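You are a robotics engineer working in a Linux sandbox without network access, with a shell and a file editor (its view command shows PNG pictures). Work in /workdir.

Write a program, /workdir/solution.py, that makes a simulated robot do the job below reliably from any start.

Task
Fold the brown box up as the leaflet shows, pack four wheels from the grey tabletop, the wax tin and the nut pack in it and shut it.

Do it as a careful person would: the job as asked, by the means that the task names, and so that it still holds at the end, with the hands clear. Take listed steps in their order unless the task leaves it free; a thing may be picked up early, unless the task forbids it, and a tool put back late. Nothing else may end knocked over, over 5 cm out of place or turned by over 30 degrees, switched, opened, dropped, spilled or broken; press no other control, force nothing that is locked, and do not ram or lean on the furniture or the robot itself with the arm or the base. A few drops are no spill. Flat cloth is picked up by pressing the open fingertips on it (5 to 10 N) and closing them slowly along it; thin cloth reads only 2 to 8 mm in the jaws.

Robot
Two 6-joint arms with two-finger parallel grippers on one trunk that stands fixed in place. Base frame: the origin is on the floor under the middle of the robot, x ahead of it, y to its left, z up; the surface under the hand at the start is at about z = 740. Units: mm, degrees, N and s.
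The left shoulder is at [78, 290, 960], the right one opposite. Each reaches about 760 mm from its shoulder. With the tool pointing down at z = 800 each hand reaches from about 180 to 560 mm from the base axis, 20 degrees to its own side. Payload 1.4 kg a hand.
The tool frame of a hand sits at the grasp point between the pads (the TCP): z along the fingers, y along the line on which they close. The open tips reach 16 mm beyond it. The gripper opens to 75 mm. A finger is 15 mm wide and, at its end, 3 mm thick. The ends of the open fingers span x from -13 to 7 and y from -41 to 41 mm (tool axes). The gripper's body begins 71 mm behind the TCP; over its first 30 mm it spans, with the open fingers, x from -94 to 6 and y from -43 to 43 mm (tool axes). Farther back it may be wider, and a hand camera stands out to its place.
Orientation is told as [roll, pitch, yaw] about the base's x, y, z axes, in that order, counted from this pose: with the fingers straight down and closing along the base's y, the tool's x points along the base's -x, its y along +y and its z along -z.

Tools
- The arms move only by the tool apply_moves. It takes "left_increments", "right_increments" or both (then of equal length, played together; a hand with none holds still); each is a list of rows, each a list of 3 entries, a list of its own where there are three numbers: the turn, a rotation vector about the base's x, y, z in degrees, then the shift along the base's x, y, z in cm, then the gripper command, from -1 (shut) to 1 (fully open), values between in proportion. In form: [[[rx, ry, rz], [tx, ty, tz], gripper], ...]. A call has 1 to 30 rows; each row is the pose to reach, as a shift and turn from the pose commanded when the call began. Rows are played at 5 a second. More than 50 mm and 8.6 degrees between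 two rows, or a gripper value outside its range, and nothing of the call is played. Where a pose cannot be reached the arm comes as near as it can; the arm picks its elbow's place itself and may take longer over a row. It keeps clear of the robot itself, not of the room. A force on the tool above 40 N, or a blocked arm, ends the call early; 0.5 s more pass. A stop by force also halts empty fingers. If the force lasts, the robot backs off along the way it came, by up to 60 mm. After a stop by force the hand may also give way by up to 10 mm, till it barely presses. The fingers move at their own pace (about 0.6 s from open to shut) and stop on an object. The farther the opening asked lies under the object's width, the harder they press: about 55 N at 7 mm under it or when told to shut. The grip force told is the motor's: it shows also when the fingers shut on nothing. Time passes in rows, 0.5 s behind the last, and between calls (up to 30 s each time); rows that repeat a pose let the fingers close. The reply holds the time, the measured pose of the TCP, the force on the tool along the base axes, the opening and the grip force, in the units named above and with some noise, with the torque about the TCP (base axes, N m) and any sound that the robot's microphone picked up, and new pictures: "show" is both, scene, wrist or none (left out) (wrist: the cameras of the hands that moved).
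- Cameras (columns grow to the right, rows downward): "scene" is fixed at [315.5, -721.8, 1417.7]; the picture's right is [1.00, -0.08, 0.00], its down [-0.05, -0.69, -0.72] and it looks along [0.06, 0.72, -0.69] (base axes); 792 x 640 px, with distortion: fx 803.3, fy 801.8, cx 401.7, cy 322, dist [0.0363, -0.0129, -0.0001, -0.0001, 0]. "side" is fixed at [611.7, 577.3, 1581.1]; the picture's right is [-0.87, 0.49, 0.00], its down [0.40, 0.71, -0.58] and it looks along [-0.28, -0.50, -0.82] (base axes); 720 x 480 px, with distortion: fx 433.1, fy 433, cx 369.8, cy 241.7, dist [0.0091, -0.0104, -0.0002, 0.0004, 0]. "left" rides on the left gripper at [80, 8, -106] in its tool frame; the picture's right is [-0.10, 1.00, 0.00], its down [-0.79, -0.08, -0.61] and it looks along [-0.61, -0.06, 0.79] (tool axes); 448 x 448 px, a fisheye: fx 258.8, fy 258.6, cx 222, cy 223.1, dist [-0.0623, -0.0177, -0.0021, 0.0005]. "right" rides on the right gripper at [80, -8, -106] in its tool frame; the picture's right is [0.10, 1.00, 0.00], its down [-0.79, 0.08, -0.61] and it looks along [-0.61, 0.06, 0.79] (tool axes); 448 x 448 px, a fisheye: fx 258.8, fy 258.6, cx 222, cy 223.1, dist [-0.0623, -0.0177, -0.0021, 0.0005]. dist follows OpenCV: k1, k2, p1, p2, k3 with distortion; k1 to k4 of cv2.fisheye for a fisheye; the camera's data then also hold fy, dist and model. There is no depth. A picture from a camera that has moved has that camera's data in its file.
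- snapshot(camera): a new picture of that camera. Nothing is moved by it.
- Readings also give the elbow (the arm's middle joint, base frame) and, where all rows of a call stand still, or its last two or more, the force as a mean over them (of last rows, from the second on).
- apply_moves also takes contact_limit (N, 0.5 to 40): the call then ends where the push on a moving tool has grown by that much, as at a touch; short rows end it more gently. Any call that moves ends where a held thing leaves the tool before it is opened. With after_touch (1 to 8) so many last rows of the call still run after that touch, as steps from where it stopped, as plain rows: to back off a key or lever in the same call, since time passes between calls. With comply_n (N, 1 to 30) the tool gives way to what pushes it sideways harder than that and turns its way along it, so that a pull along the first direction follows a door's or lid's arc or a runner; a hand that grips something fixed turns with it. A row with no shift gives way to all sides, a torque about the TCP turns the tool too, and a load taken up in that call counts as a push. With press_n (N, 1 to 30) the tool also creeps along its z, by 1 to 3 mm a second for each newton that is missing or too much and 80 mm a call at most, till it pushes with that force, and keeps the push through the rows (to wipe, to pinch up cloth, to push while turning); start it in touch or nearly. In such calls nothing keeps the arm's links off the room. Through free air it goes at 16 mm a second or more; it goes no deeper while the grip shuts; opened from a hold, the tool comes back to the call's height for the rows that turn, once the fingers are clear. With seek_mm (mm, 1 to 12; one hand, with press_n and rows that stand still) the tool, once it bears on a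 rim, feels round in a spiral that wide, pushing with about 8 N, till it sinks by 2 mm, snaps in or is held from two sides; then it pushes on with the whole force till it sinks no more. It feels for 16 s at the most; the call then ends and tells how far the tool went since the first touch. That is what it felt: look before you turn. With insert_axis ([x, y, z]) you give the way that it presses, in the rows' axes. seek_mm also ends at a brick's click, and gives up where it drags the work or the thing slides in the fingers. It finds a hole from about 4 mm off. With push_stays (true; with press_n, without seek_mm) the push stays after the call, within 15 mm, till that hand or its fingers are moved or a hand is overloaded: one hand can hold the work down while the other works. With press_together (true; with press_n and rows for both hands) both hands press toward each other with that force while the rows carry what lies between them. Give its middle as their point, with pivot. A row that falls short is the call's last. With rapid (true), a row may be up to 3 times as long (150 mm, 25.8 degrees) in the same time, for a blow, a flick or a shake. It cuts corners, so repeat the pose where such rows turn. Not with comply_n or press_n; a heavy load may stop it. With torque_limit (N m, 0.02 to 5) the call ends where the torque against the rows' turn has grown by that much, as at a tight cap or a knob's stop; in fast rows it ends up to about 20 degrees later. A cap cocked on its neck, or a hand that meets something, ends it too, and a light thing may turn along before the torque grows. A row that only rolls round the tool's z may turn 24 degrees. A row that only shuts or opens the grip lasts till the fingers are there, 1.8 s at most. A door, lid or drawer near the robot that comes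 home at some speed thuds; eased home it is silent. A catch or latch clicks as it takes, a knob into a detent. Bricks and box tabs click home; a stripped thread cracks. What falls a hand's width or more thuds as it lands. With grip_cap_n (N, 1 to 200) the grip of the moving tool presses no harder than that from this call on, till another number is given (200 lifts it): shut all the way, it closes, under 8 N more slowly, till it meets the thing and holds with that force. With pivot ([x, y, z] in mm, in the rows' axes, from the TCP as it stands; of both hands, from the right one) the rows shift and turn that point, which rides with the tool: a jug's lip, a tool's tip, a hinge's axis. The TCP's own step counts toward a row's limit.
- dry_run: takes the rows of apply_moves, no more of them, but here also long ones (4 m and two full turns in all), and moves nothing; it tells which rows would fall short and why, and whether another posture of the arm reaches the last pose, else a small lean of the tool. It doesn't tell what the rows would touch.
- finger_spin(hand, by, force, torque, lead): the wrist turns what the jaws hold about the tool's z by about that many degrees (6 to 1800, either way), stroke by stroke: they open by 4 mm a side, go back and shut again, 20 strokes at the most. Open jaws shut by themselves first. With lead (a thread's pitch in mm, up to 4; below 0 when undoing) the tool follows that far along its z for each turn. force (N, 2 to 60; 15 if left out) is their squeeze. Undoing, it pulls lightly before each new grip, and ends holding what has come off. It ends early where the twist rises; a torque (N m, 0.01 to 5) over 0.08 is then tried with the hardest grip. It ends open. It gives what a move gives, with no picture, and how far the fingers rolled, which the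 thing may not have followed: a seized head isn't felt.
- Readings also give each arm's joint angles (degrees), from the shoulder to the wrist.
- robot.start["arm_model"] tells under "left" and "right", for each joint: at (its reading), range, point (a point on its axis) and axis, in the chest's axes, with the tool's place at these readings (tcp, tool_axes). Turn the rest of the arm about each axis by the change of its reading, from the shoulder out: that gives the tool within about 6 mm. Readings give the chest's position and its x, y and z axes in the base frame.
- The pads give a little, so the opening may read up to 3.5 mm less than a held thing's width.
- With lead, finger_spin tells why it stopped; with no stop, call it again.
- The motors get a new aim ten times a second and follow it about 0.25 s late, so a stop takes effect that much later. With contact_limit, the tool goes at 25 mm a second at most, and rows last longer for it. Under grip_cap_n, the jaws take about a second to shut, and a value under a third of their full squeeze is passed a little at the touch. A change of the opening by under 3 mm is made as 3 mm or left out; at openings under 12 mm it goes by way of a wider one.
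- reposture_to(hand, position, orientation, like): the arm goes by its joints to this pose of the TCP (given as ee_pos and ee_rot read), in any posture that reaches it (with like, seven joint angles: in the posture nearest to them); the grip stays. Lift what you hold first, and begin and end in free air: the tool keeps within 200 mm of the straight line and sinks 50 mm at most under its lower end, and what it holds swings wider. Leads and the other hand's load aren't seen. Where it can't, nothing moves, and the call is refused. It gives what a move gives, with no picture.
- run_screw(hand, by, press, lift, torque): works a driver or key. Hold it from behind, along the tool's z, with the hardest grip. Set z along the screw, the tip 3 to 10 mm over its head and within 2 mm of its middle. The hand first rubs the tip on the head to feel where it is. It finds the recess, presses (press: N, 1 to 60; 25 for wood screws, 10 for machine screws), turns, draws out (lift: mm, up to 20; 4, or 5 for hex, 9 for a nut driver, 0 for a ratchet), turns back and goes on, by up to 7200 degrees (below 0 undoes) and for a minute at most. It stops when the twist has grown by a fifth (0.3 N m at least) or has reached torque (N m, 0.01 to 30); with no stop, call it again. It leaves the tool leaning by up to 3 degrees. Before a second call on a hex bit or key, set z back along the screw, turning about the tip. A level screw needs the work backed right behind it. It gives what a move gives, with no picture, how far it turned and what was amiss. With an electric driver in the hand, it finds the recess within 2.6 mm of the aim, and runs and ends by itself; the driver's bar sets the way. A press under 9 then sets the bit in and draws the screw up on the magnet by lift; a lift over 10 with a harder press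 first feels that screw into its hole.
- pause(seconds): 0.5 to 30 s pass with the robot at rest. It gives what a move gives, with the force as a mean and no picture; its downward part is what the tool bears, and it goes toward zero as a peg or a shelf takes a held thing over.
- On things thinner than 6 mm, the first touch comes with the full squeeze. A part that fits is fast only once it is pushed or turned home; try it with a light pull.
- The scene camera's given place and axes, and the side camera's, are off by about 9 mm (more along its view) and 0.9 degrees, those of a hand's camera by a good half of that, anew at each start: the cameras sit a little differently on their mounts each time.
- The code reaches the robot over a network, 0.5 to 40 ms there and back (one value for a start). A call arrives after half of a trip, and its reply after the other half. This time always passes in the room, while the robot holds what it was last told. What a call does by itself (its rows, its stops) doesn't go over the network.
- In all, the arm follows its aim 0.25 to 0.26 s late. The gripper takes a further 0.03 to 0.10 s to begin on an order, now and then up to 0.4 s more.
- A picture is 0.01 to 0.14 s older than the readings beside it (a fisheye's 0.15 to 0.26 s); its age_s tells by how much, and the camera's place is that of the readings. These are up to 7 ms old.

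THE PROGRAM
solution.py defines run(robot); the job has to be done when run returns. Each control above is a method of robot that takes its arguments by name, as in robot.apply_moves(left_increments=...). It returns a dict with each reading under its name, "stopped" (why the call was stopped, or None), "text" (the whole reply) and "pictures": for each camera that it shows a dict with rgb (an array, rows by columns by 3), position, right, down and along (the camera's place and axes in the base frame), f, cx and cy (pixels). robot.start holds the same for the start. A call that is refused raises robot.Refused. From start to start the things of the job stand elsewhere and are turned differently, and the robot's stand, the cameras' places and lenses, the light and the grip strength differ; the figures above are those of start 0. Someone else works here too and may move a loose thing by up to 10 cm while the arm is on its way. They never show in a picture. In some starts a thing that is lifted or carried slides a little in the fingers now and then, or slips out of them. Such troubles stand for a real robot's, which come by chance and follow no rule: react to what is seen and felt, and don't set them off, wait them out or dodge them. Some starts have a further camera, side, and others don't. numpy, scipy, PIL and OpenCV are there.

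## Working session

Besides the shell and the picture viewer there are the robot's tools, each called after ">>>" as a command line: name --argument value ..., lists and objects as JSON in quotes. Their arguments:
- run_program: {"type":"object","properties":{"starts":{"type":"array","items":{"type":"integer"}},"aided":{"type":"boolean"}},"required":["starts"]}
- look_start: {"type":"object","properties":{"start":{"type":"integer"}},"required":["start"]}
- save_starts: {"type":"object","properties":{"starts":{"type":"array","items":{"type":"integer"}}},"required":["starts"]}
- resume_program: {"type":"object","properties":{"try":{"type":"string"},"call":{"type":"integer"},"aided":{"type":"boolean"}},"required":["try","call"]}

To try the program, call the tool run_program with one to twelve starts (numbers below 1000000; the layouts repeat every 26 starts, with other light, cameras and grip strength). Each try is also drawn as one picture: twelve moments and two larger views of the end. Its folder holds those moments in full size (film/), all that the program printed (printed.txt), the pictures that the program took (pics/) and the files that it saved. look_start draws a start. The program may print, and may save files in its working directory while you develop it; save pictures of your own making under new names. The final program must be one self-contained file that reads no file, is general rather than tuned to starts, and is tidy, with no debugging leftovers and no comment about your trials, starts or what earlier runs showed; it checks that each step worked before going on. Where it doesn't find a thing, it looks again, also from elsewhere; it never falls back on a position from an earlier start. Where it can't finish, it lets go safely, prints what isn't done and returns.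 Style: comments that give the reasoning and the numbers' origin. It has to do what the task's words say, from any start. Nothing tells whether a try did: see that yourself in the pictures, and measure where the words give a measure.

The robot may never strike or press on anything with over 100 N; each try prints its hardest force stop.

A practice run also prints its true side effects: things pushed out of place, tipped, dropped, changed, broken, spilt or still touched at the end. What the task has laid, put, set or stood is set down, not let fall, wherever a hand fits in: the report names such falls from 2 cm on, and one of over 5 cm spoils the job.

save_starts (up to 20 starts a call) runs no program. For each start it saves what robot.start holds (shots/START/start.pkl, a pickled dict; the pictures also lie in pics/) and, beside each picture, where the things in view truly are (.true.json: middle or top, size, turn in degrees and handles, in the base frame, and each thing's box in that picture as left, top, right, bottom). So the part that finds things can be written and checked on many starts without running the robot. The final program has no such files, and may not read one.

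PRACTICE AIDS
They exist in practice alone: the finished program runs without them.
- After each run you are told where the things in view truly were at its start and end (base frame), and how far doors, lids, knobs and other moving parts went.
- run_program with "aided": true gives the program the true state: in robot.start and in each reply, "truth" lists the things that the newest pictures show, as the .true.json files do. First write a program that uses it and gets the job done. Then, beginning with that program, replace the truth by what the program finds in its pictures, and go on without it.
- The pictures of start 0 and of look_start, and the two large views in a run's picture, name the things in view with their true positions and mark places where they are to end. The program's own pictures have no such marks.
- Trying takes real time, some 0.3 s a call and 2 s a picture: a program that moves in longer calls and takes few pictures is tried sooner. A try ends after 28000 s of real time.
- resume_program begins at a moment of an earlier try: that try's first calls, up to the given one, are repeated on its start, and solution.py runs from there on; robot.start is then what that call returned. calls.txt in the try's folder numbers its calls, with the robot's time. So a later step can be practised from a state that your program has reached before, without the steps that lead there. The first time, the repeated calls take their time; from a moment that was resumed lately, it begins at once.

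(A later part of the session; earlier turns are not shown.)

```bash
cd /workdir && cat src/b_see.py; cat dev/dbg.py mk.sh dev/e5.py dev/e6.py dev/ov.py dev/fake.py dev/mont.py
```

```text
# ---------------------------------------------------------------- pictures

FINGERTIP = A([6.7, 1.4, 15.7])     # a finger's corner on the camera's side, in tool axes; y from its pad
CARD_WARMTH = 0.46                  # log(red / blue) of the card, more than the grey table's in every light


def project(picture, points):
    """Pixels of points given in the camera's axes."""
    k, (x, y, z) = picture["dist"], np.moveaxis(points, -1, 0)
    if picture["model"] == "fisheye":
        r = np.hypot(x, y) + 1e-9
        angle = np.arctan2(r, z)
        t = np.minimum(angle ** 2, 2.0)
        scale = angle * (1 + t * (k[0] + t * (k[1] + t * (k[2] + t * k[3])))) / r
    else:
        z = np.maximum(z, 1)
        t = np.minimum((x ** 2 + y ** 2) / z ** 2, 2.0)
        scale = (1 + t * (k[0] + t * (k[1] + t * k[4]))) / z
    return np.stack([picture["f"] * x * scale + picture["cx"], picture["fy"] * y * scale + picture["cy"]], -1)


def given_pose(picture):
    u, _, v = np.linalg.svd(A([picture["right"], picture["down"], picture["along"]], float).T)
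    return A(picture["position"], float), u @ v


def sample(image, pixels):
    return map_coordinates(image, [pixels[..., 1], pixels[..., 0]], order=1, mode="nearest")


def hand_spheres(opening):
    """The hand as balls (x, y, z, radius in tool axes): fingers, body, camera boom, wrist."""
    balls = []
    for s in (1, -1):
        for z, back, thick in ((11, -9, 3.5), (2, -13, 4), (-8, -24, 5), (-20, -36, 7.5), (-34, -54, 10), (-52, -72, 13)):
            for x in np.linspace(7 - thick, back, 2 + int(-back / thick / 1.5)):
                balls.append([x, s * (opening / 2 + thick - 2), z, thick + 1])
    balls += [[x, y, -80, 20] for x in (-12, -44, -76) for y in (-32, 0, 32)]
    balls += [[-44, 0, z, 38] for z in (-110, -140, -170)]
    balls += [[x, 0, -118, 10] for x in (5, 25, 45, 65)] + [[88, 0, -114, 20]]
    return A(balls, float)


def arm_spheres(hand, q, opening):
    """The hand, the wrist motors and the two long links as balls in the base frame."""
    tcp, rot, points, axes = forward(hand, q)
    balls = hand_spheres(opening)
    balls[:, :3] = balls[:, :3] @ rot.T + tcp
    links = [[*(points[5] + axes[4] * SIGN[hand] * reach), 38] for reach in (30, 60)]
    for a, b, radius in ((1, 2, 50), (2, 3, 50), (3, 5, 45)):
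        links += [[*p, radius] for p in np.linspace(points[a], points[b], 3 if a == 3 else 8)]
    return np.vstack([balls, links])


def behind_balls(eye, points, balls, margin):
    """Which points the balls hide from the eye."""
    rays, offsets = unit(points - eye), balls[:, :3] - eye
    along = rays @ offsets.T
    near = rows_dot(offsets, offsets) - along ** 2 < (balls[:, 3] + margin) ** 2
    return (near & (along > 0) & (along < np.linalg.norm(points - eye, axis=1)[:, None])).any(1)


class View:
    """One picture, with the readings taken beside it and its colours balanced on the grey table."""

    def __init__(self, name, reply):
        self.name, self.picture = name, reply["pictures"][name]
        self.joints = {hand: read_joints(reply, hand) for hand in SIGN}
        self.opening = {hand: reply[hand + "_opening"] for hand in SIGN}
        self.eye, self.axes = given_pose(self.picture)
        self.rgb = cv2.GaussianBlur(self.picture["rgb"].astype(np.float32), (0, 0), 0.7)
        if name in SIGN:
            tcp, rot = read_pose(reply, name)
            exact = inverse(name, tcp, rot)         # finer than the joint readings' tenth of a degree
            if exact is not None and np.abs(exact - self.joints[name]).max() < 1:
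                self.joints[name] = exact
            self.mount = (self.eye - tcp) @ rot, rot.T @ self.axes

    def pixels(self, points):
        return project(self.picture, (points - self.eye) @ self.axes)

    def inside(self, points):
        """Which points fall well inside the picture (a fisheye's image circle ends at about 235 px)."""
        pixels, (height, width) = self.pixels(points), self.rgb.shape[:2]
        ok = (pixels > 4).all(-1) & (pixels < [width - 5, height - 5]).all(-1) & ((points - self.eye) @ self.axes[:, 2] > 5)
        if self.name in SIGN:
            ok &= np.linalg.norm(pixels - [self.picture["cx"], self.picture["cy"]], axis=-1) < 228
        return ok

    def colours(self, points):
        pixels = self.pixels(points)
        return np.stack([sample(self.rgb[..., i], pixels) for i in range(3)], -1)

    def table_colour(self):
        """The commonest nearly grey colour in front of the robot, or None if the table hardly shows."""
        grid = np.stack(np.meshgrid(np.arange(200, 640, 8), np.arange(-440, 300, 8), [TABLE]), -1).reshape(-1, 3)
        colours = self.colours(grid[self.inside(grid)]) + 1
        warmth, green = np.log(colours[:, 0] / colours[:, 2]), np.log(colours[:, 1] / colours[:, 2])
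        grey = (warmth > -0.25) & (warmth < 0.33) & (np.abs(green - warmth / 2) < 0.12) & (colours.mean(1) > 75)
        return np.median(colours[grey], 0) if grey.sum() > 150 else None

    def balance(self, table):
        self.rgb = self.rgb / table.astype(np.float32)      # the lit table is now (1, 1, 1)
        self.light = self.rgb.mean(2)
        self.warmth = np.log((self.rgb[..., 0] + 0.03) / (self.rgb[..., 2] + 0.03))
        self.brown = self.rgb[..., 0] - self.rgb[..., 2]


# ---------------------------------------------------------------- what is believed about the box and the robot

def state_layout():
    """Where each unknown sits in the state, and its standard deviation at the start."""
    spreads = {"box": [200, 200, 1.0, 0.1, 0.1, 40], "creases": [0.2] * len(CREASES),
               "scene": [6, 6, 9, 0.7, 0.7, 0.7], "side": [6, 6, 9, 0.7, 0.7, 0.7]}
    for hand in SIGN:
        spreads[hand + " offset"] = [0.8, 1.0, 1.0, 2.5, 2.5, 3.5]          # constant errors of the joint readings
        spreads[hand + " flex"] = [0.12, 0.18, 0.18, 0.3, 0.3, 0.3]         # their share that changes with posture
        spreads[hand] = [3.5, 3.5, 3.5, 0.5, 0.5, 0.5]                      # the camera on its mount
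    ends = np.cumsum([len(spread) for spread in spreads.values()])
    slices = {name: slice(end - len(spread), end) for (name, spread), end in zip(spreads.items(), ends)}
    return slices, np.concatenate(list(spreads.values()))


AT, FIRST_SPREAD = state_layout()


class Belief:
    """A Kalman filter over the box's pose, its crease angles, and the errors of arms and cameras.

    The hands are up to 6 degrees from where they are read, which is far too much for 3 mm card.
    Fitting the blank's outline in the hands' pictures measures those errors along with the box.
    """

    def __init__(self):
        self.x = np.zeros(len(FIRST_SPREAD))
        self.cov = np.diag(FIRST_SPREAD ** 2)
        self.table_colours, self.last_joints = {}, {}

    # ----- reading the state

    def box(self):
        x, y, z, roll, pitch, yaw = self.x[AT["box"]]
        return turn([roll, pitch, 0]) @ turn(yaw * Z), A([x, y, TABLE + z])

    def angles(self):
        return dict(zip(CREASES, self.x[AT["creases"]]))

    def frames(self):
        return panel_frames(self.angles(), *self.box())

    def joint_error(self, hand):
        return self.x[AT[hand + " offset"]] + self.x[AT[hand + " flex"]]

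    def place_camera(self, view):
        """Set the view's eye and axes to where its camera is believed to be."""
        error = self.x[AT[view.name]]
        if view.name in SIGN:
            tcp, rot, _, _ = forward(view.name, view.joints[view.name] + self.joint_error(view.name))
            eye, axes = tcp + rot @ view.mount[0], rot @ view.mount[1]
        else:
            eye, axes = given_pose(view.picture)
        view.eye, view.axes = eye + axes @ error[:3], axes @ turn(error[3:])

    def view(self, name, reply):
        view = View(name, reply)
        self.place_camera(view)
        table = view.table_colour()
        if table is not None:
            self.table_colours[name] = table
        view.balance(self.table_colours.get(name, np.full(3, 120.0)))
        return view

    def hidden(self, view, points):
        """Which points the arms hide."""
        hidden = np.zeros(len(points), bool)
        for hand in SIGN:
            balls = arm_spheres(hand, view.joints[hand] + self.joint_error(hand), view.opening[hand])
            if hand == view.name:
                hidden |= behind_balls(view.eye, points, balls[np.linalg.norm(balls[:, :3] - view.eye, axis=1) > 75], 3)
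            else:
                hidden |= behind_balls(view.eye, points, balls, 10)
        return hidden

    # ----- changing the state

    def assume(self, index, value, spread):
        """Forget what was known about one unknown."""
        self.x[index] = value
        self.cov[index, :] = self.cov[:, index] = 0
        self.cov[index, index] = spread ** 2

    def assume_crease(self, name, angle, spread):
        self.assume(AT["creases"].start + CREASES.index(name), angle, spread)

    def box_may_have_moved(self, distance, angle):
        for index, spread in ((0, distance), (1, distance), (5, angle)):
            self.cov[index, index] += spread ** 2

    def arm_has_moved(self, hand, joints):
        """The flex is forgotten over about 40 degrees of joint travel."""
        kept = np.exp(-np.linalg.norm(joints - self.last_joints.get(hand, joints)) / 40) * 0.97
        self.last_joints[hand] = joints
        part = AT[hand + " flex"]
        self.x[part] *= kept
        self.cov[part, :] *= kept
        self.cov[:, part] *= kept
        self.cov[part, part] += np.diag(FIRST_SPREAD[part] ** 2 * (1 - kept ** 2))

    def correct(self, slopes, misses, spread):
        """The plain Kalman step for measurements that miss their prediction by so much."""
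        gain = self.cov @ slopes.T @ np.linalg.inv(slopes @ self.cov @ slopes.T + spread ** 2 * np.eye(len(misses)))
        self.x += gain @ misses
        self.cov -= gain @ slopes @ self.cov

    # ----- measuring

    def camera_slopes(self, view, points, directions, with_arm=True):
        """How far each point's pixel moves along its direction with each error of the camera and its arm.

        Also returns how far it moves with the point itself."""
        pixels = view.pixels(points)
        pull = np.stack([rows_dot(view.pixels(points + 0.1 * axis) - pixels, directions) / 0.1 for axis in np.eye(3)], 1)
        slopes = np.zeros((len(points), len(self.x)))
        slopes[:, AT[view.name]] = -np.c_[pull @ view.axes, np.radians(np.cross(points - view.eye, pull) @ view.axes)]
        if view.name in SIGN and with_arm:
            _, _, pivots, axes = forward(view.name, view.joints[view.name] + self.joint_error(view.name))
            swing = -np.radians(rows_dot(np.cross(points[:, None] - pivots, pull[:, None]), axes))
            slopes[:, AT[view.name + " offset"]] = slopes[:, AT[view.name + " flex"]] = swing
        return slopes, pull

    def measure_fingertips(self, view):
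        """Find the two dark fingertips against a bright ground: they fix the camera on its mount."""
        hand, step = view.name, 0.25
        tcp, rot, _, _ = forward(hand, view.joints[hand] + self.joint_error(hand))
        across, along = np.meshgrid(np.arange(-12, 12, step), np.arange(14, -18, -step))
        tips, found = [], []
        for s in (1, -1):
            tip = (FINGERTIP + Y * view.opening[hand] / 2) * [1, s, 1]
            patch = (tip + across[..., None] * Y + along[..., None] * Z) @ rot.T + tcp
            light = sample(view.light, view.pixels(patch))
            ground, finger = np.median(light[:40]), np.percentile(light[-20:], 15)
            _, labels, boxes, _ = cv2.connectedComponentsWithStats((light < (ground + finger) / 2).astype(np.uint8))
            dark = labels == 1 + np.argmax(np.bincount(labels[-1], minlength=len(boxes) + 1)[1:])
            widths = dark.sum(1) * step
            top = np.argmax(widths >= 1.5)
            # A fingertip is about 5 mm wide 4 mm behind its end; anything else has dark ground behind it.
            if ground < 1.8 * finger or not 4 < top < len(widths) - 20 or not 2.5 < widths[top + 16] < 8:
                return False
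            tips.append(rot @ tip + tcp)
            found.append(view.pixels(patch[top:top + 6][dark[top:top + 6]].mean(0) + 0.7 * rot[:, 2]))
        points = np.repeat(tips, 2, 0)
        slopes, _ = self.camera_slopes(view, points, np.tile(np.eye(2), (2, 1)), with_arm=False)
        self.correct(slopes, (A(found) - view.pixels(A(tips))).ravel(), 0.7)
        self.place_camera(view)
        return True

    def outline(self, view, frames):
        """Samples of the box's outline against the table: panel numbers, points, normals in the picture."""
        panel = OUTLINE[:, 0].astype(int)
        rots, shifts = (A([frames[name][i] for name in NAMES])[panel] for i in (0, 1))
        upper = rows_dot(view.eye - shifts, rots[:, :, 2]) > CARD / 2       # the cut edge is dark: take the face's rim
        points = rows_dot(rots, np.c_[OUTLINE[:, 1:3], upper * CARD][:, None]) + shifts
        normals = rows_dot(rots[:, :, :2], OUTLINE[:, None, 3:5])
        tangents = np.cross(rots[:, :, 2], normals)
        outward = unit(np.cross(tangents, points - view.eye))
        facing = rows_dot(outward, normals)
        outward *= np.sign(facing)[:, None]
        keep = (np.abs(facing) > 0.15) & view.inside(points)
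        keep &= first_hit(frames, view.eye, points - 1.5 * outward)[0] == panel
        keep &= first_hit(frames, view.eye, points + 4.5 * outward)[0] < 0
        keep[keep] = ~self.hidden(view, points[keep])
        panel, points, tangents, outward = panel[keep], points[keep], tangents[keep], outward[keep]
        pixels = view.pixels(points)
        along, away = unit(view.pixels(points + tangents) - pixels), view.pixels(points + outward) - pixels
        return panel, points, unit(away - along * rows_dot(away, along)[:, None])

    def box_slopes(self, view, frames, panel, points, directions):
        slopes, pull = self.camera_slopes(view, points, directions)
        slopes[:, AT["box"]] = np.c_[pull, np.radians(np.cross(points - frames["floor"][1], pull))]
        pivots = A([frames[name][0] @ PANELS[name].pivot + frames[name][1] for name in CREASES])
        axes = A([frames[name][0] @ PANELS[name].axis for name in CREASES])
        swing = np.radians(rows_dot(np.cross(points[:, None] - pivots, pull[:, None]), axes))
        slopes[:, AT["creases"]] = swing * MOVED_BY[panel]
        return slopes

    @staticmethod
    def find_edges(view, pixels, normals, reach):
        """Along each normal, the place within reach where brown card gives way to grey table."""
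        steps = np.arange(-reach.max() - 4, reach.max() + 4.1, 0.5)
        track = pixels[:, None] + normals[:, None] * steps[:, None]
        brown, warmth, light = (sample(image, track) for image in (view.brown, view.warmth, view.light))
        drop = brown[:, 6:-10] - brown[:, 10:-6]
        beyond_is_table = (warmth[:, 16:] < CARD_WARMTH / 2) & (light[:, 16:] > 0.45)
< truncated lines 296-307 >
...      frames, weight, pull, shares = self.frames(), prior_weight.copy(), prior_weight @ (prior - self.x), []
            for view in views:
                self.place_camera(view)
                panel, points, normals = self.outline(view, frames)
                if len(points) < 8:
                    shares.append(0.0)
                    continue
                slopes = self.box_slopes(view, frames, panel, points, normals)
                spread = np.sqrt(rows_dot(slopes @ cov, slopes))
                misses, found = self.find_edges(view, view.pixels(points), normals, np.clip(3 * spread + blur, 2.5, 36))
                # Neighbouring samples err alike, so each counts as if it were good to 1.5 px only.
                trust = found / (1.5 * blur) ** 2 / (1 + misses ** 2 / (blur ** 2 + spread ** 2))
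                weight += slopes.T @ (slopes * trust[:, None])
                pull += slopes.T @ (misses * trust)
                shares.append(np.mean(found & (np.abs(misses) < 1.5)))
            cov = np.linalg.inv(weight)
            self.x = self.x + cov @ pull
        self.cov = (cov + cov.T) / 2
        for view in views:
            self.place_camera(view)
        return shares


MAP_STEP = 4.0      # mm a pixel in the map of the table on which the blank is first sought


def find_blank(belief, views):
    """Slide and turn the flat blank's shape over a map of brown and grey. Returns x, y, yaw and the match (0 to 1)."""
    grid = np.stack(np.meshgrid(np.arange(-160, 1000, MAP_STEP), np.arange(-720, 640, MAP_STEP), [TABLE], indexing="ij"), -1)[:, :, 0]
    points, votes, seen = grid.reshape(-1, 3), 0.0, 0.0
    for view in views:
        visible = view.inside(points) & (points[:, 0] > 150) & (points[:, 0] < 820)
        visible[visible] = ~belief.hidden(view, points[visible])
        pixels = view.pixels(points)
        visible &= sample(view.light, pixels) > 0.5
        trust = 0.3 if view.name in SIGN else 1.0       # a hand's camera may be 30 mm off until it is measured
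        votes = votes + trust * visible * np.clip(sample(view.warmth, pixels) / CARD_WARMTH * 4 - 2, -1, 1)
        seen = seen + trust * visible
    brown = (votes / np.maximum(seen, 0.3)).reshape(grid.shape[:2]).astype(np.float32)
    best, half = (-np.inf,), 96
    for yaw in np.arange(-60, 61, 2.0):
        shape = np.zeros((2 * half + 1, 2 * half + 1), np.uint8)
        for panel in PANELS.values():
            corners = panel.corners @ turn(yaw * Z)[:2, :2].T / MAP_STEP + half
            cv2.fillConvexPoly(shape, np.round(corners[:, ::-1]).astype(np.int32), 1)
        band = np.ones((17, 17), np.uint8)
        rim = 2.0 * shape - cv2.dilate(shape, band) - 0.7 * cv2.erode(shape, band)
        match = cv2.matchTemplate(brown, rim.astype(np.float32), cv2.TM_CCORR) / np.abs(rim).sum()
        i, j = np.unravel_index(match.argmax(), match.shape)
        best = max(best, (match[i, j], *grid[i + half, j + half, :2], yaw))
    return (*best[1:], best[0])

# ======== dev helpers
import pickle, time, sys
np.set_printoptions(precision=1, suppress=True, linewidth=200)
SHORT={'right side':'sR','left side':'sL','right front ear':'feR','left front ear':'feL','right back ear':'beR','left back ear':'beL','front wall':'F','wall top':'T','inner wall':'I','back wall':'B','lid':'L','right lid wing':'wR','left lid wing':'wL','lid flap':'fl'}
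def truth(reply):
    out={}
    for t in reply.get('truth',[]):
        if t['name']=='brown box': out['box']=(*t['centre'],(t['yaw']+270)%360-180,t['tilt'])
        elif 'now' in t: out[t['name'][10:]]=t['now']
    return out
def tstr(reply):
    return ' '.join('%s=%s'%(SHORT.get(k,k), ('%.0f'%v) if k!='box' else ','.join('%.0f'%a for a in v)) for k,v in truth(reply).items() if k=='box' or abs(v)>=1.5)
def odd(r):
    return [l[:200] for l in r['text'].split('\n') if l.strip() and not l.startswith(('time','left_','right_','left joints','right joints','chest','truth')) and 'png' not in l and 'icture' not in l]
FAKE=False
class Dev(Job):
    trace=False
    def __init__(s,robot,state=None):
        Job.__init__(s,robot); s.r=robot; s.b=s.belief; s.h=s.hands; s.n=0
        if state:
            s.b.__dict__.update(state['b']); s.__dict__.update(state.get('j',{})); s.n=0
            for h in SIGN:
                a=s.h.arms[h]; a.command,a.joints,a.lead,d=state[h]; a.aim=Aim(**d)
    def state(s):
        return {'b':s.b.__dict__,'j':{k:v for k,v in s.__dict__.items() if k not in('r','b','h','belief','hands','trace','n')},**{h:(a.command,a.joints,a.lead,a.aim.__dict__) for h,a in s.h.arms.items()}}
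    def save(s,name):
        if FAKE: return
        s.wait(0.5); pickle.dump(s.state(),open(name+'.pkl','wb')); print('SAVED',name,'t',s.h.reply['time'])
    def rep(s,h,tag=''):
        Q,o=s.b.box(); a=s.h.aim(h); r=s.h.reply
        f=lambda v:','.join('%.0f'%x for x in v)
        print(tag,h[0],f((a.place-o)@Q),'d',f((s.h.place(h,a.point)-a.place)@Q),'F',f(A(r[h+'_ft_force'])@Q),'w%.0f'%r[h+'_opening'],tstr(r) if r['pictures'] else '', *odd(r))
    def both(s,paths,**kw):
        if s.trace>1 and kw.get('show','none')=='none': kw['show']='scene' if s.trace==2 else 'both'
        err=None
        try: Job.both(s,paths,**kw)
        except Unfinished as e: err=e
        if FAKE:
            s.r.report(s,paths)
            if err: raise err
            return
        if s.trace>1: s.n+=1; pickle.dump((s.b.__dict__,s.h.reply),open('log%02d.pkl'%s.n,'wb'))
        if s.trace or err or odd(s.h.reply):
            f=sys._getframe(1)
            while f.f_code.co_name in('go','roll','shut_on_card','travel','draw_back','braced','follow'): f=f.f_back
            for h in list(paths)[:1 if s.trace else 2]: s.rep(h,'%d %s:%d'%(s.n,f.f_code.co_name[:6],f.f_lineno))
        if err: raise err
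    def cheat(s,tag='',pose=True):
        """state from truth; the pictures are kept for work on the vision"""
        if FAKE: return
        s.wait(0.5); V=s.h.look(['scene','left','right']); t=truth(s.r.snapshot(camera='scene'))
        for h in SIGN: t={**truth(s.r.snapshot(camera=h)),**t} if 0 else t
        s.h.reply['truth']=[]; print('==',tag,' '.join('%s=%s'%(SHORT.get(k,k),np.round(v)) for k,v in t.items() if k=='box' or abs(v)>1.5))
        for k,v in t.items():
            if k!='box': s.b.assume_crease(k,v,1)
        if pose and 'box' in t:
            for i,j in((0,0),(1,1),(5,3)): s.b.assume(i,t['box'][j],1.5 if i<5 else .7)
        sh=s.b.fit(V); print('   fit',np.round(sh,2),s.b.x[[0,1,2,5]])
        pickle.dump((s.state(),{k:v for k,v in s.h.reply.items()},t),open('see_%s.pkl'%tag,'wb'))
    def observe(s,*a,**k):
        if FAKE: return [1]
        x=s.b.x.copy(); sh=Job.observe(s,*a,**k); s.n+=1
        r=s.h.reply; r['truth']=s.r.snapshot(camera='scene').get('truth',[]) if 'truth' not in r or not r['truth'] else r['truth']; t=truth(r)
        pickle.dump((s.b.__dict__,r),open('log%02d.pkl'%s.n,'wb'))
        an=s.b.angles()
        print(s.n,'OBS',x[[0,1,5]],'->',s.b.x[[0,1,5]],'true',t.get('box'),np.round(sh,2)*100,' '.join('%s=%.0f/%.0f'%(SHORT[k],an[k],v) for k,v in t.items() if k!='box' and max(abs(v),abs(an[k]))>2.5))
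        return sh
    def survey(s):
        b,H=s.b,s.h
        H.move({h:[Aim([330,SIGN[h]*150,980],tool_axes(-SIGN[h]*20),75)] for h in SIGN},speed=150,rest=2,show='both')
        V=H.look(['scene','left','right']); f=find_blank(b,V)
        b.assume(0,f[0],15);b.assume(1,f[1],15);b.assume(5,f[2],3)
        print([b.measure_fingertips(v) for v in V[1:]],[b.fit([v]) for v in V])
        for h,sg in SIGN.items():
            o=OTHER[h]; H.move({o:[Aim([300,-sg*330,960],DOWN,75)]},speed=150)
            for p,yaw,lean in (((60,sg*20,110),-sg*60,(0,0)),((50,sg*90,90),sg*20,(0,sg*25)),((110,sg*40,130),0,(-15,0))):
                H.move({h:[s.at(p,tool_axes(yaw,lean),75,(0,0,0))]},speed=150,rest=2,show='wrist')
                v,=H.look([h]); t=b.measure_fingertips(v); x=b.x.copy(); sh=b.fit([v]); print(h,t,np.round(sh,2),b.joint_error(h),b.x[AT[h]][:3],b.x[[0,1,2,5]])
            H.move({h:[Aim([300,sg*330,960],DOWN,75)]},speed=150)
        print('truth',tstr(s.r.start))
#!/bin/bash
# mk.sh file.py [RUN STATE]  : build solution.py for dev; with RUN/STATE embeds that state and prints the call to resume from
cat src/[a-y]_*.py dev/dbg.py "$1" > solution.py
if [ -n "$2" ]; then
python3 - "$2" "$3" <<'P'
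import sys,glob,base64,re
run=sorted(glob.glob('runs/%s*'%sys.argv[1]))[0]
open('solution.py','a').write('\nimport base64\nSTATE=pickle.loads(base64.b64decode(%r))\n'%base64.b64encode(open(f'{run}/{sys.argv[2]}.pkl','rb').read()))
t=re.search(r'SAVED %s t ([\d.]+)'%sys.argv[2],open(run+'/printed.txt').read()).group(1)
print(run,t,[l[:60] for l in open(run+'/calls.txt') if re.search(r'\b%s\b'%re.escape(t),l[:40])])
P
fi
python3 -m py_compile solution.py
def run(robot):
    d=Dev(robot,STATE); d.trace=1
    d.withdraw('left'); d.withdraw('right'); d.cheat('a')
    d.lift_back_ear(); d.cheat('ear'); d.save('ear')
    d.trace=2
    d.raise_right_side(); d.cheat('right'); d.save('right')
    d.take_side('right'); a=d.b.angles()['right side']
    d.roll('right','right side',a,85)
    d.carry_box('right',WORK_PLACE); d.cheat('carried')
    d.set_side('right',85); d.save('set')
    d.raise_left_side(); d.save('left')
    d.set_side('left',45); d.withdraw('left',opening=30); d.cheat('sides'); d.save('sides')
def run(robot):
    d=Dev(robot,STATE); d.trace=2
    d.roll_front_wall(); d.cheat('front'); d.save('front')
# ov.py RUN hand size  n[:cam] ...   overlay believed fingers (green) and true box (cyan) on logged pictures -> dev/v.png
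import sys,glob,pickle,types
src=''.join(open(f).read() for f in sorted(glob.glob('src/[a-y]_*.py')))+open('dev/dbg.py').read()
exec(src)
run=sorted(glob.glob('runs/%s*'%sys.argv[1]))[-1]; hand=sys.argv[2]; half=int(sys.argv[3]); tiles=[]; W=400
for it in sys.argv[4:]:
    n,cam=(it+':scene').split(':')[:2]
    bd,r=pickle.load(open('%s/log%02d.pkl'%(run,int(n)),'rb')); b=Belief(); b.__dict__.update(bd)
    v=b.view(cam,r); t=truth(r); img=r['pictures'][cam]['rgb']
    tcp,rot=forward(hand,v.joints[hand]+b.joint_error(hand))[:2]
    c=v.pixels(tcp-20*rot[:,2]) if cam not in SIGN else A([224,224]); h=half if cam not in SIGN else 200; k=W/(2*h)
    M=A([[k,0,k*(h-c[0])],[0,k,k*(h-c[1])]]); out=cv2.warpAffine(img,M,(W,W),flags=cv2.INTER_CUBIC)
    out=(255*(out/255.)**.7).astype(np.uint8)
    px=lambda p:(v.pixels(p)@M[:,:2].T+M[:,2])
    for hh in SIGN:
        tcp,rot=forward(hh,v.joints[hh]+b.joint_error(hh))[:2]
        for p in px(finger_edges(v.opening[hh])[::2]@rot.T+tcp): cv2.circle(out,tuple(int(a) for a in p),0,(0,255,0))
    if 'box' in t: b.x[[0,1,5]]=t['box'][0]-1,t['box'][1],t['box'][3]
    fr=panel_frames({**b.angles(),**t},*b.box())
    for name,pn in PANELS.items():
        cs=pn.corners; pts=np.vstack([np.linspace(a,bb,8) for a,bb in zip(cs,np.roll(cs,-1,0))]); P3=np.c_[pts,np.full(len(pts),1.5)]@fr[name][0].T+fr[name][1]
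        cv2.polylines(out,[np.round(px(P3)*8).astype(np.int32)],True,(0,200,255),1,cv2.LINE_AA,3)
    cv2.putText(out,it,(3,14),0,.5,(255,255,0)); tiles.append(out)
while len(tiles)%min(4,len(tiles)): tiles.append(0*tiles[0])
cols=min(4,len(tiles)); cv2.imwrite('dev/v.png',np.vstack([np.hstack(tiles[i:i+cols]) for i in range(0,len(tiles),cols)])[...,::-1])
# kinematic stand-in: python3 dev/fake.py [-v]  (runs solution.py with its STATE; reports tight clearances)
import sys,types,os
sol=types.ModuleType('s'); exec(compile(open('solution.py').read(),'solution.py','exec'),sol.__dict__)
globals().update({k:v for k,v in sol.__dict__.items() if not k.startswith('__')}); sol.FAKE=True
from scipy.spatial.transform import Rotation as Ro
from scipy.spatial.distance import cdist
class Fake:
    def __init__(s):
        s.c={h:sol.STATE[h][0] for h in SIGN}; s.w={h:sol.STATE[h][3]['opening'] for h in SIGN}; s.t=0; s.m={}; s.start=s.reply()
    def reply(s):
        r={'time':s.t,'stopped':None,'text':'','pictures':{}}
        for h,(p,R) in s.c.items():
            q=inverse(h,p,R)
            r.update({h+'_ee_pos':p,h+'_ee_rot':Ro.from_matrix(R@DOWN.T).as_euler('xyz',degrees=True),h+'_opening':max(s.w[h],2),h+'_ft_force':[0,0,0],h+'_joint angles':np.insert(q if q is not None else np.zeros(6),2,0)})
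        return r
    def pause(s,seconds): s.t+=seconds; return s.reply()
    def apply_moves(s,show=None,**kw):
        c0=dict(s.c); inc={h:kw[h+'_increments'] for h in SIGN if h+'_increments' in kw}
        for k in range(len(next(iter(inc.values())))):
            for h,rows in inc.items():
                r,t,g=rows[k]; s.c[h]=(c0[h][0]+10*A(t),turn(r)@c0[h][1]); s.w[h]=(g+1)*37.5
            s.t+=.2; B={}
            for h in SIGN:
                q=inverse(h,*s.c[h])
                if q is None: s.m['reach']=-99; continue
                B[h]=arm_spheres(h,q,s.w[h])
                if h in inc:
                    b=B[h]; n=len(hand_spheres(0))+5
                    s.low('joint',min((q-JOINT_RANGE[:,0]).min(),(JOINT_RANGE[:,1]-q).min())); s.low('elbow',q[2]-20)
                    s.low('body',(np.hypot(np.maximum(b[:n,0]-163,0),np.maximum(b[:n,2]-850,0))-b[:n,3]).min())
                    s.low('table',(b[b[:,3]>12,2]-b[b[:,3]>12,3]).min()-740)
                    s.low('easel',(np.hypot(np.maximum(520+.3*(b[:,2]-740)-b[:,0],0),np.maximum(80-b[:,1],0))-b[:,3]).min())
            if len(B)==2: s.low('hands',(cdist(B['left'][:,:3],B['right'][:,:3])-B['left'][:,3:]-B['right'][:,3]).min())
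        s.t+=.5; return s.reply()
    def low(s,k,v): s.m[k]=min(s.m.get(k,1e9),v)
    def report(s,d,paths):
        f=sys._getframe(2)
        while f.f_code.co_name in('go','roll','shut_on_card','travel','draw_back','braced','follow'): f=f.f_back
        lim=dict(joint=5,elbow=14,body=10,table=8,easel=10,hands=18,reach=0)
        bad={k:round(v) for k,v in s.m.items() if v<lim[k] or '-v' in sys.argv}
        if bad: print('%s:%d'%(f.f_code.co_name,f.f_lineno),list(paths),bad)
        s.m={}
sol.Arm.force_for=lambda s,m:np.zeros(3)
r=Fake(); sol.run(r); print('fake done, t=%.0f'%r.t)
import sys,glob,os
from PIL import Image, ImageDraw
# mont.py run cols scale item[:crop] ...
run=sorted(glob.glob('runs/%s*'%sys.argv[1]))[-1]; cols=int(sys.argv[2]); w=int(sys.argv[3])
ims=[]
crop=None
for it in sys.argv[4:]:
    if it.startswith('c='):
        crop=tuple(map(int,it[2:].split(','))) if len(it)>2 else None; continue
    fs=sorted(glob.glob(run+'/pics/'+it+'.png') or glob.glob(run+'/'+it+'.png'))
    for f in fs:
        im=Image.open(f).convert('RGB')
        if crop: im=im.crop(crop)
        im=im.resize((w,int(im.height*w/im.width)),Image.LANCZOS)
        ImageDraw.Draw(im).text((3,3),os.path.basename(f)[:-4],fill=(255,255,0)); ims.append(im)
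h=max(i.height for i in ims); rows=(len(ims)+cols-1)//cols
W=Image.new('RGB',(cols*w,rows*h))
for i,im in enumerate(ims): W.paste(im,(i%cols*w,i//cols*h))
W.save('dev/v.png'); print(W.size)
```

```bash
cd /workdir && ls runs | tail -20; ls runs/042_start24 runs/042_start24/film runs/042_start24/pics | head -100; tail -60 runs/042_start24/printed.txt; grep -n "def fold_ear" -A28 runs/033_start24/solution.py
```

```text
023_start24
024_start24
025_start24
026_start24
027_start24
028_start24
029_start24
030_start24
031_start24
032_start24
033_start24
034_start24
035_start24
036_start24
037_start24
038_start24
039_start24
040_start24
041_start24
042_start24
runs/042_start24:
calls.txt
film
film.png
front.pkl
log01.pkl
log02.pkl
log03.pkl
log04.pkl
log05.pkl
log06.pkl
log07.pkl
log08.pkl
log09.pkl
log10.pkl
log11.pkl
log12.pkl
log13.pkl
log14.pkl
log15.pkl
log16.pkl
log17.pkl
log18.pkl
log19.pkl
log20.pkl
log21.pkl
log22.pkl
log23.pkl
log24.pkl
log25.pkl
log26.pkl
log27.pkl
log28.pkl
log29.pkl
log30.pkl
pics
printed.txt
see_front.pkl
solution.py

runs/042_start24/film:
00_246s.png
01_250s.png
02_253s.png
03_256s.png
04_259s.png
05_262s.png
06_265s.png
07_269s.png
08_273s.png
09_278s.png
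10_294s.png
11_297s.png

runs/042_start24/pics:
179_scene.json
179_scene.png
180_scene.json
180_scene.png
181_scene.json
181_scene.png
182_scene.json
182_scene.png
183_scene.json
183_scene.png
184_scene.json
184_scene.png
185_scene.json
185_scene.png
186_scene.json
186_scene.png
187_scene.json
187_scene.png
188_scene.json
188_scene.png
189_scene.json
189_scene.png
190_scene.json
190_scene.png
191_scene.json
191_scene.png
192_scene.json
192_scene.png
193_scene.json
193_scene.png
194_scene.json
194_scene.png
195_scene.json
195_scene.png
196_scene.json
196_scene.png
197_scene.json
197_scene.png
198_scene.json
198_scene.png
199_scene.json
199_scene.png
200_scene.json
200_scene.png
201_scene.json
1 roll_f:977 l -75,25,93 d 4,-2,5 F -4,-2,-3 w43 box=436,-67,741,-50,0 sR=92 I=7 T=8 F=90 feL=91 feR=90
2 roll_f:977 l -75,25,93 d 4,-2,5 F -1,0,1 w43 box=436,-67,741,-50,0 sR=92 I=7 T=8 F=90 feL=91 feR=90
3 roll_f:977 l -75,25,93 d 4,-1,6 F -2,1,-1 w43 box=436,-67,741,-50,0 sR=92 I=7 T=8 F=90 feL=91 feR=90
4 roll_f:977 l -75,25,93 d 2,1,4 F -3,-1,-0 w43 box=436,-67,741,-50,0 sR=92 I=6 T=7 F=90 feL=91 feR=90
5 roll_f:977 l -67,25,90 d -8,-1,-12 F -5,-0,2 w52 box=436,-67,741,-50,0 sR=92 T=8 I=6 F=90 feL=91 feR=90
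6 roll_f:977 l -67,25,90 d -8,-0,-12 F -6,-1,3 w52 box=436,-67,741,-50,0 sR=92 T=8 I=6 F=91 feL=91 feR=90
7 roll_f:977 l -67,25,90 d -7,-0,-10 F -4,0,1 w52 box=436,-67,741,-50,0 sR=92 T=8 I=6 F=91 feL=92 feR=90
8 roll_f:977 l -67,25,90 d -5,1,-7 F -6,1,1 w52 box=436,-68,741,-50,0 sR=92 T=10 I=8 F=91 feL=92 feR=90
9 roll_f:977 l -60,25,87 d -3,2,-1 F -8,1,2 w56 box=436,-68,741,-51,0 sR=92 T=16 I=12 F=91 feL=93 feR=95 sL=77
10 roll_f:977 l -53,25,81 d -2,1,-2 F -7,-0,5 w56 box=436,-68,741,-51,0 sR=92 T=30 I=13 F=91 feL=95 feR=95 sL=77
11 roll_f:977 l -47,25,75 d -4,1,-1 F -8,0,5 w56 box=436,-68,741,-51,0 sR=92 T=40 I=13 F=91 feL=98 feR=95 sL=79
12 roll_f:977 l -43,25,67 d -2,1,-2 F -7,-0,4 w53 box=436,-68,741,-51,0 sR=92 T=57 I=13 F=91 feL=101 feR=95 sL=82
13 roll_f:977 l -41,25,59 d -3,1,1 F -7,1,5 w49 box=436,-68,741,-51,0 sR=92 T=64 I=14 F=91 feL=102 beR=2 feR=95 sL=84
14 roll_f:977 l -40,25,50 d 4,0,3 F -8,0,6 w46 box=436,-68,741,-51,0 sR=92 I=22 T=68 F=90 feL=97 beR=2 feR=95 sL=85
15 roll_f:977 l -41,25,42 d 1,0,6 F -10,-1,8 w42 box=436,-68,741,-51,0 sR=92 I=29 T=69 F=90 feL=96 beR=2 feR=95 sL=86
16 roll_f:977 l -41,25,42 d 1,0,6 F -7,-0,9 w42 box=436,-68,741,-51,0 sR=92 T=69 I=30 F=90 feL=96 beR=2 feR=95 sL=86
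17 roll_f:977 l -44,25,34 d 1,0,9 F -9,-0,10 w40 box=436,-68,741,-51,0 sR=92 T=70 I=36 F=90 feL=95 beR=2 feR=90 sL=87
18 roll_f:977 l -44,25,34 d 1,0,4 F -7,-0,12 w39 box=436,-68,741,-51,0 sR=92 T=70 I=45 F=90 feL=94 beR=2 feR=90 sL=87
19 roll_f:978 l -83,25,24 d -0,0,3 F -3,-0,8 w36 box=436,-68,741,-51,0 sR=92 I=63 T=70 F=90 feL=93 beR=2 feR=90 sL=87
20 roll_f:978 l -83,25,15 d -1,-0,-7 F -3,-1,6 w31 box=436,-68,741,-51,0 sR=92 I=82 F=90 T=70 feL=91 beR=2 feR=90 sL=88
21 roll_f:978 l -83,25,15 d -1,-0,-8 F -7,-1,5 w31 box=436,-68,741,-51,0 sR=92 I=83 F=90 T=70 feL=91 beR=2 feR=90 sL=88
22 roll_f:978 l -83,25,15 d -1,-1,-8 F -1,1,3 w31 box=436,-68,741,-51,0 sR=92 I=82 F=90 T=70 feL=91 beR=2 feR=90 sL=88
23 roll_f:978 l -83,25,15 d -1,-0,-8 F -5,0,1 w31 box=436,-68,741,-51,0 sR=92 I=82 F=90 T=70 feL=91 beR=2 feR=90 sL=88
24 roll_f:980 l -83,25,13 d -2,-2,-9 F -5,1,0 w23 box=436,-67,741,-50,0 sR=92 I=94 F=89 T=69 feL=90 beR=2 feR=90 sL=88
25 roll_f:980 l -83,25,13 d -1,-1,-8 F -5,0,-0 w14 box=437,-67,741,-50,0 sR=92 F=90 I=108 T=66 feL=90 beR=2 feR=90 sL=88
26 roll_f:980 l -83,25,13 d -0,-1,-9 F 1,1,1 w8 box=437,-68,741,-50,0 sR=92 F=90 I=113 T=67 feL=90 beR=2 feR=90 sL=88
27 withdr:792 l -83,25,63 d -2,-1,-2 F 3,-0,-0 w30 box=435,-66,741,-49,0 sR=92 I=68 T=41 F=62 feL=85 beR=2 feR=89 sL=83
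28 withdr:793 l -314,67,221 d -0,-0,1 F 3,1,1 w75 box=435,-66,741,-49,0 sR=92 beR=2 feR=89 I=66 F=52 T=40
29 withdr:792 r 30,-113,72 d 2,-1,-2 F 0,1,-1 w30 box=433,-68,741,-49,0 sR=82 beR=2 feR=81 I=66 F=52 T=40
30 withdr:793 r 151,-312,221 d -0,-0,-0 F 2,1,0 w75 box=433,-68,741,-49,0 T=40 beR=2 I=66 feL=81 F=52 sR=82 feR=81
== front box=[433. -68. 741. -49.   0.] T=40.0 I=66.0 feL=81.0 F=52.0 sR=82.0 feR=81.0
   fit [0.9 0.7 0.8] [431.5 -68.9  -1.2 -49.6]
SAVED front t 296.5
878:    def fold_ear(self, side, end):
879-        """The inner finger sweeps the ear round, then the jaws fold it nearly flat against its wall."""
880-        s, name = SIGN[side], f"{side} {end} ear"
881-        ahead = 1 if end == "back" else -1
882-        rot = self.side_pinch(side, None, 0, tilt=10 if end == "back" else 5).rot
883-
884-        def against(angle, opening, gap=0):
885-            # A finger touches the ear's upper edge 15 mm behind its end, with its straight or its sloping side.
886-            point = (6.7 if end == "back" else -28, -s * (opening / 2 + 2), 0.7)
887-            return self.at((ahead * (78.5 + 40), s * 159, -2 - gap), DOWN, opening, point, panel=name, angle=angle).but(rot=rot)
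888-
889-        start = self.belief.angles()[name]
890-        self.travel(side, against(start, 70, 12).but(45 * Z), against(start, 70, 12), height=130)
891-        self.go(side, *[against(a, 70) for a in steps(start, 130)], *[against(a, 6 + 40 * sin(a) + (162 - a)) for a in steps(130, 162)], speed=80, rest=8)
892-        self.go(side, *[against(a, min(70, 6 + 40 * sin(a) + (162 - a))) for a in steps(162, 80)], speed=120)
893-        self.go(side, self.hands.aim(side).but(45 * Z), speed=120)
894-        self.belief.assume_crease(name, 92, 6)
895-
896-# ======== dev helpers
897-import pickle, time, sys
898-np.set_printoptions(precision=1, suppress=True, linewidth=200)
899-SHORT={'right side':'sR','left side':'sL','right front ear':'feR','left front ear':'feL','right back ear':'beR','left back ear':'beL','front wall':'F','wall top':'T','inner wall':'I','back wall':'B','lid':'L','right lid wing':'wR','left lid wing':'wL','lid flap':'fl'}
900-def truth(reply):
901-    out={}
902-    for t in reply.get('truth',[]):
903-        if t['name']=='brown box': out['box']=(*t['centre'],(t['yaw']+270)%360-180,t['tilt'])
904-        elif 'now' in t: out[t['name'][10:]]=t['now']
905-    return out
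906-def tstr(reply):
```

```bash
cd /workdir && python3 dev/ov.py 042 left 80 9 12 14 16 18 20 24 26; ls start0/pics pics dev | head -60
```

```text
dev:
avg.py
blank.npy
cam.py
col.py
dbg.py
e1.py
e2.py
e3.py
e4.py
e5.py
e6.py
fake.py
fing.py
fit1.py
fit2.py
fit_012_start2.pkl
fit_012_start24.pkl
kin.py
l3.png
lag.py
lay.py
lib0.py
lst.py
model.py
mont.py
ov.py
sheet0.png
sheet1.png
sheet2.png
side0.png
t1.py
top.py
v.png
v2.png
vis.py

pics:

start0/pics:
000_left.json
000_left.png
000_right.json
000_right.png
000_scene.json
000_scene.png
000_side.json
000_side.png
```

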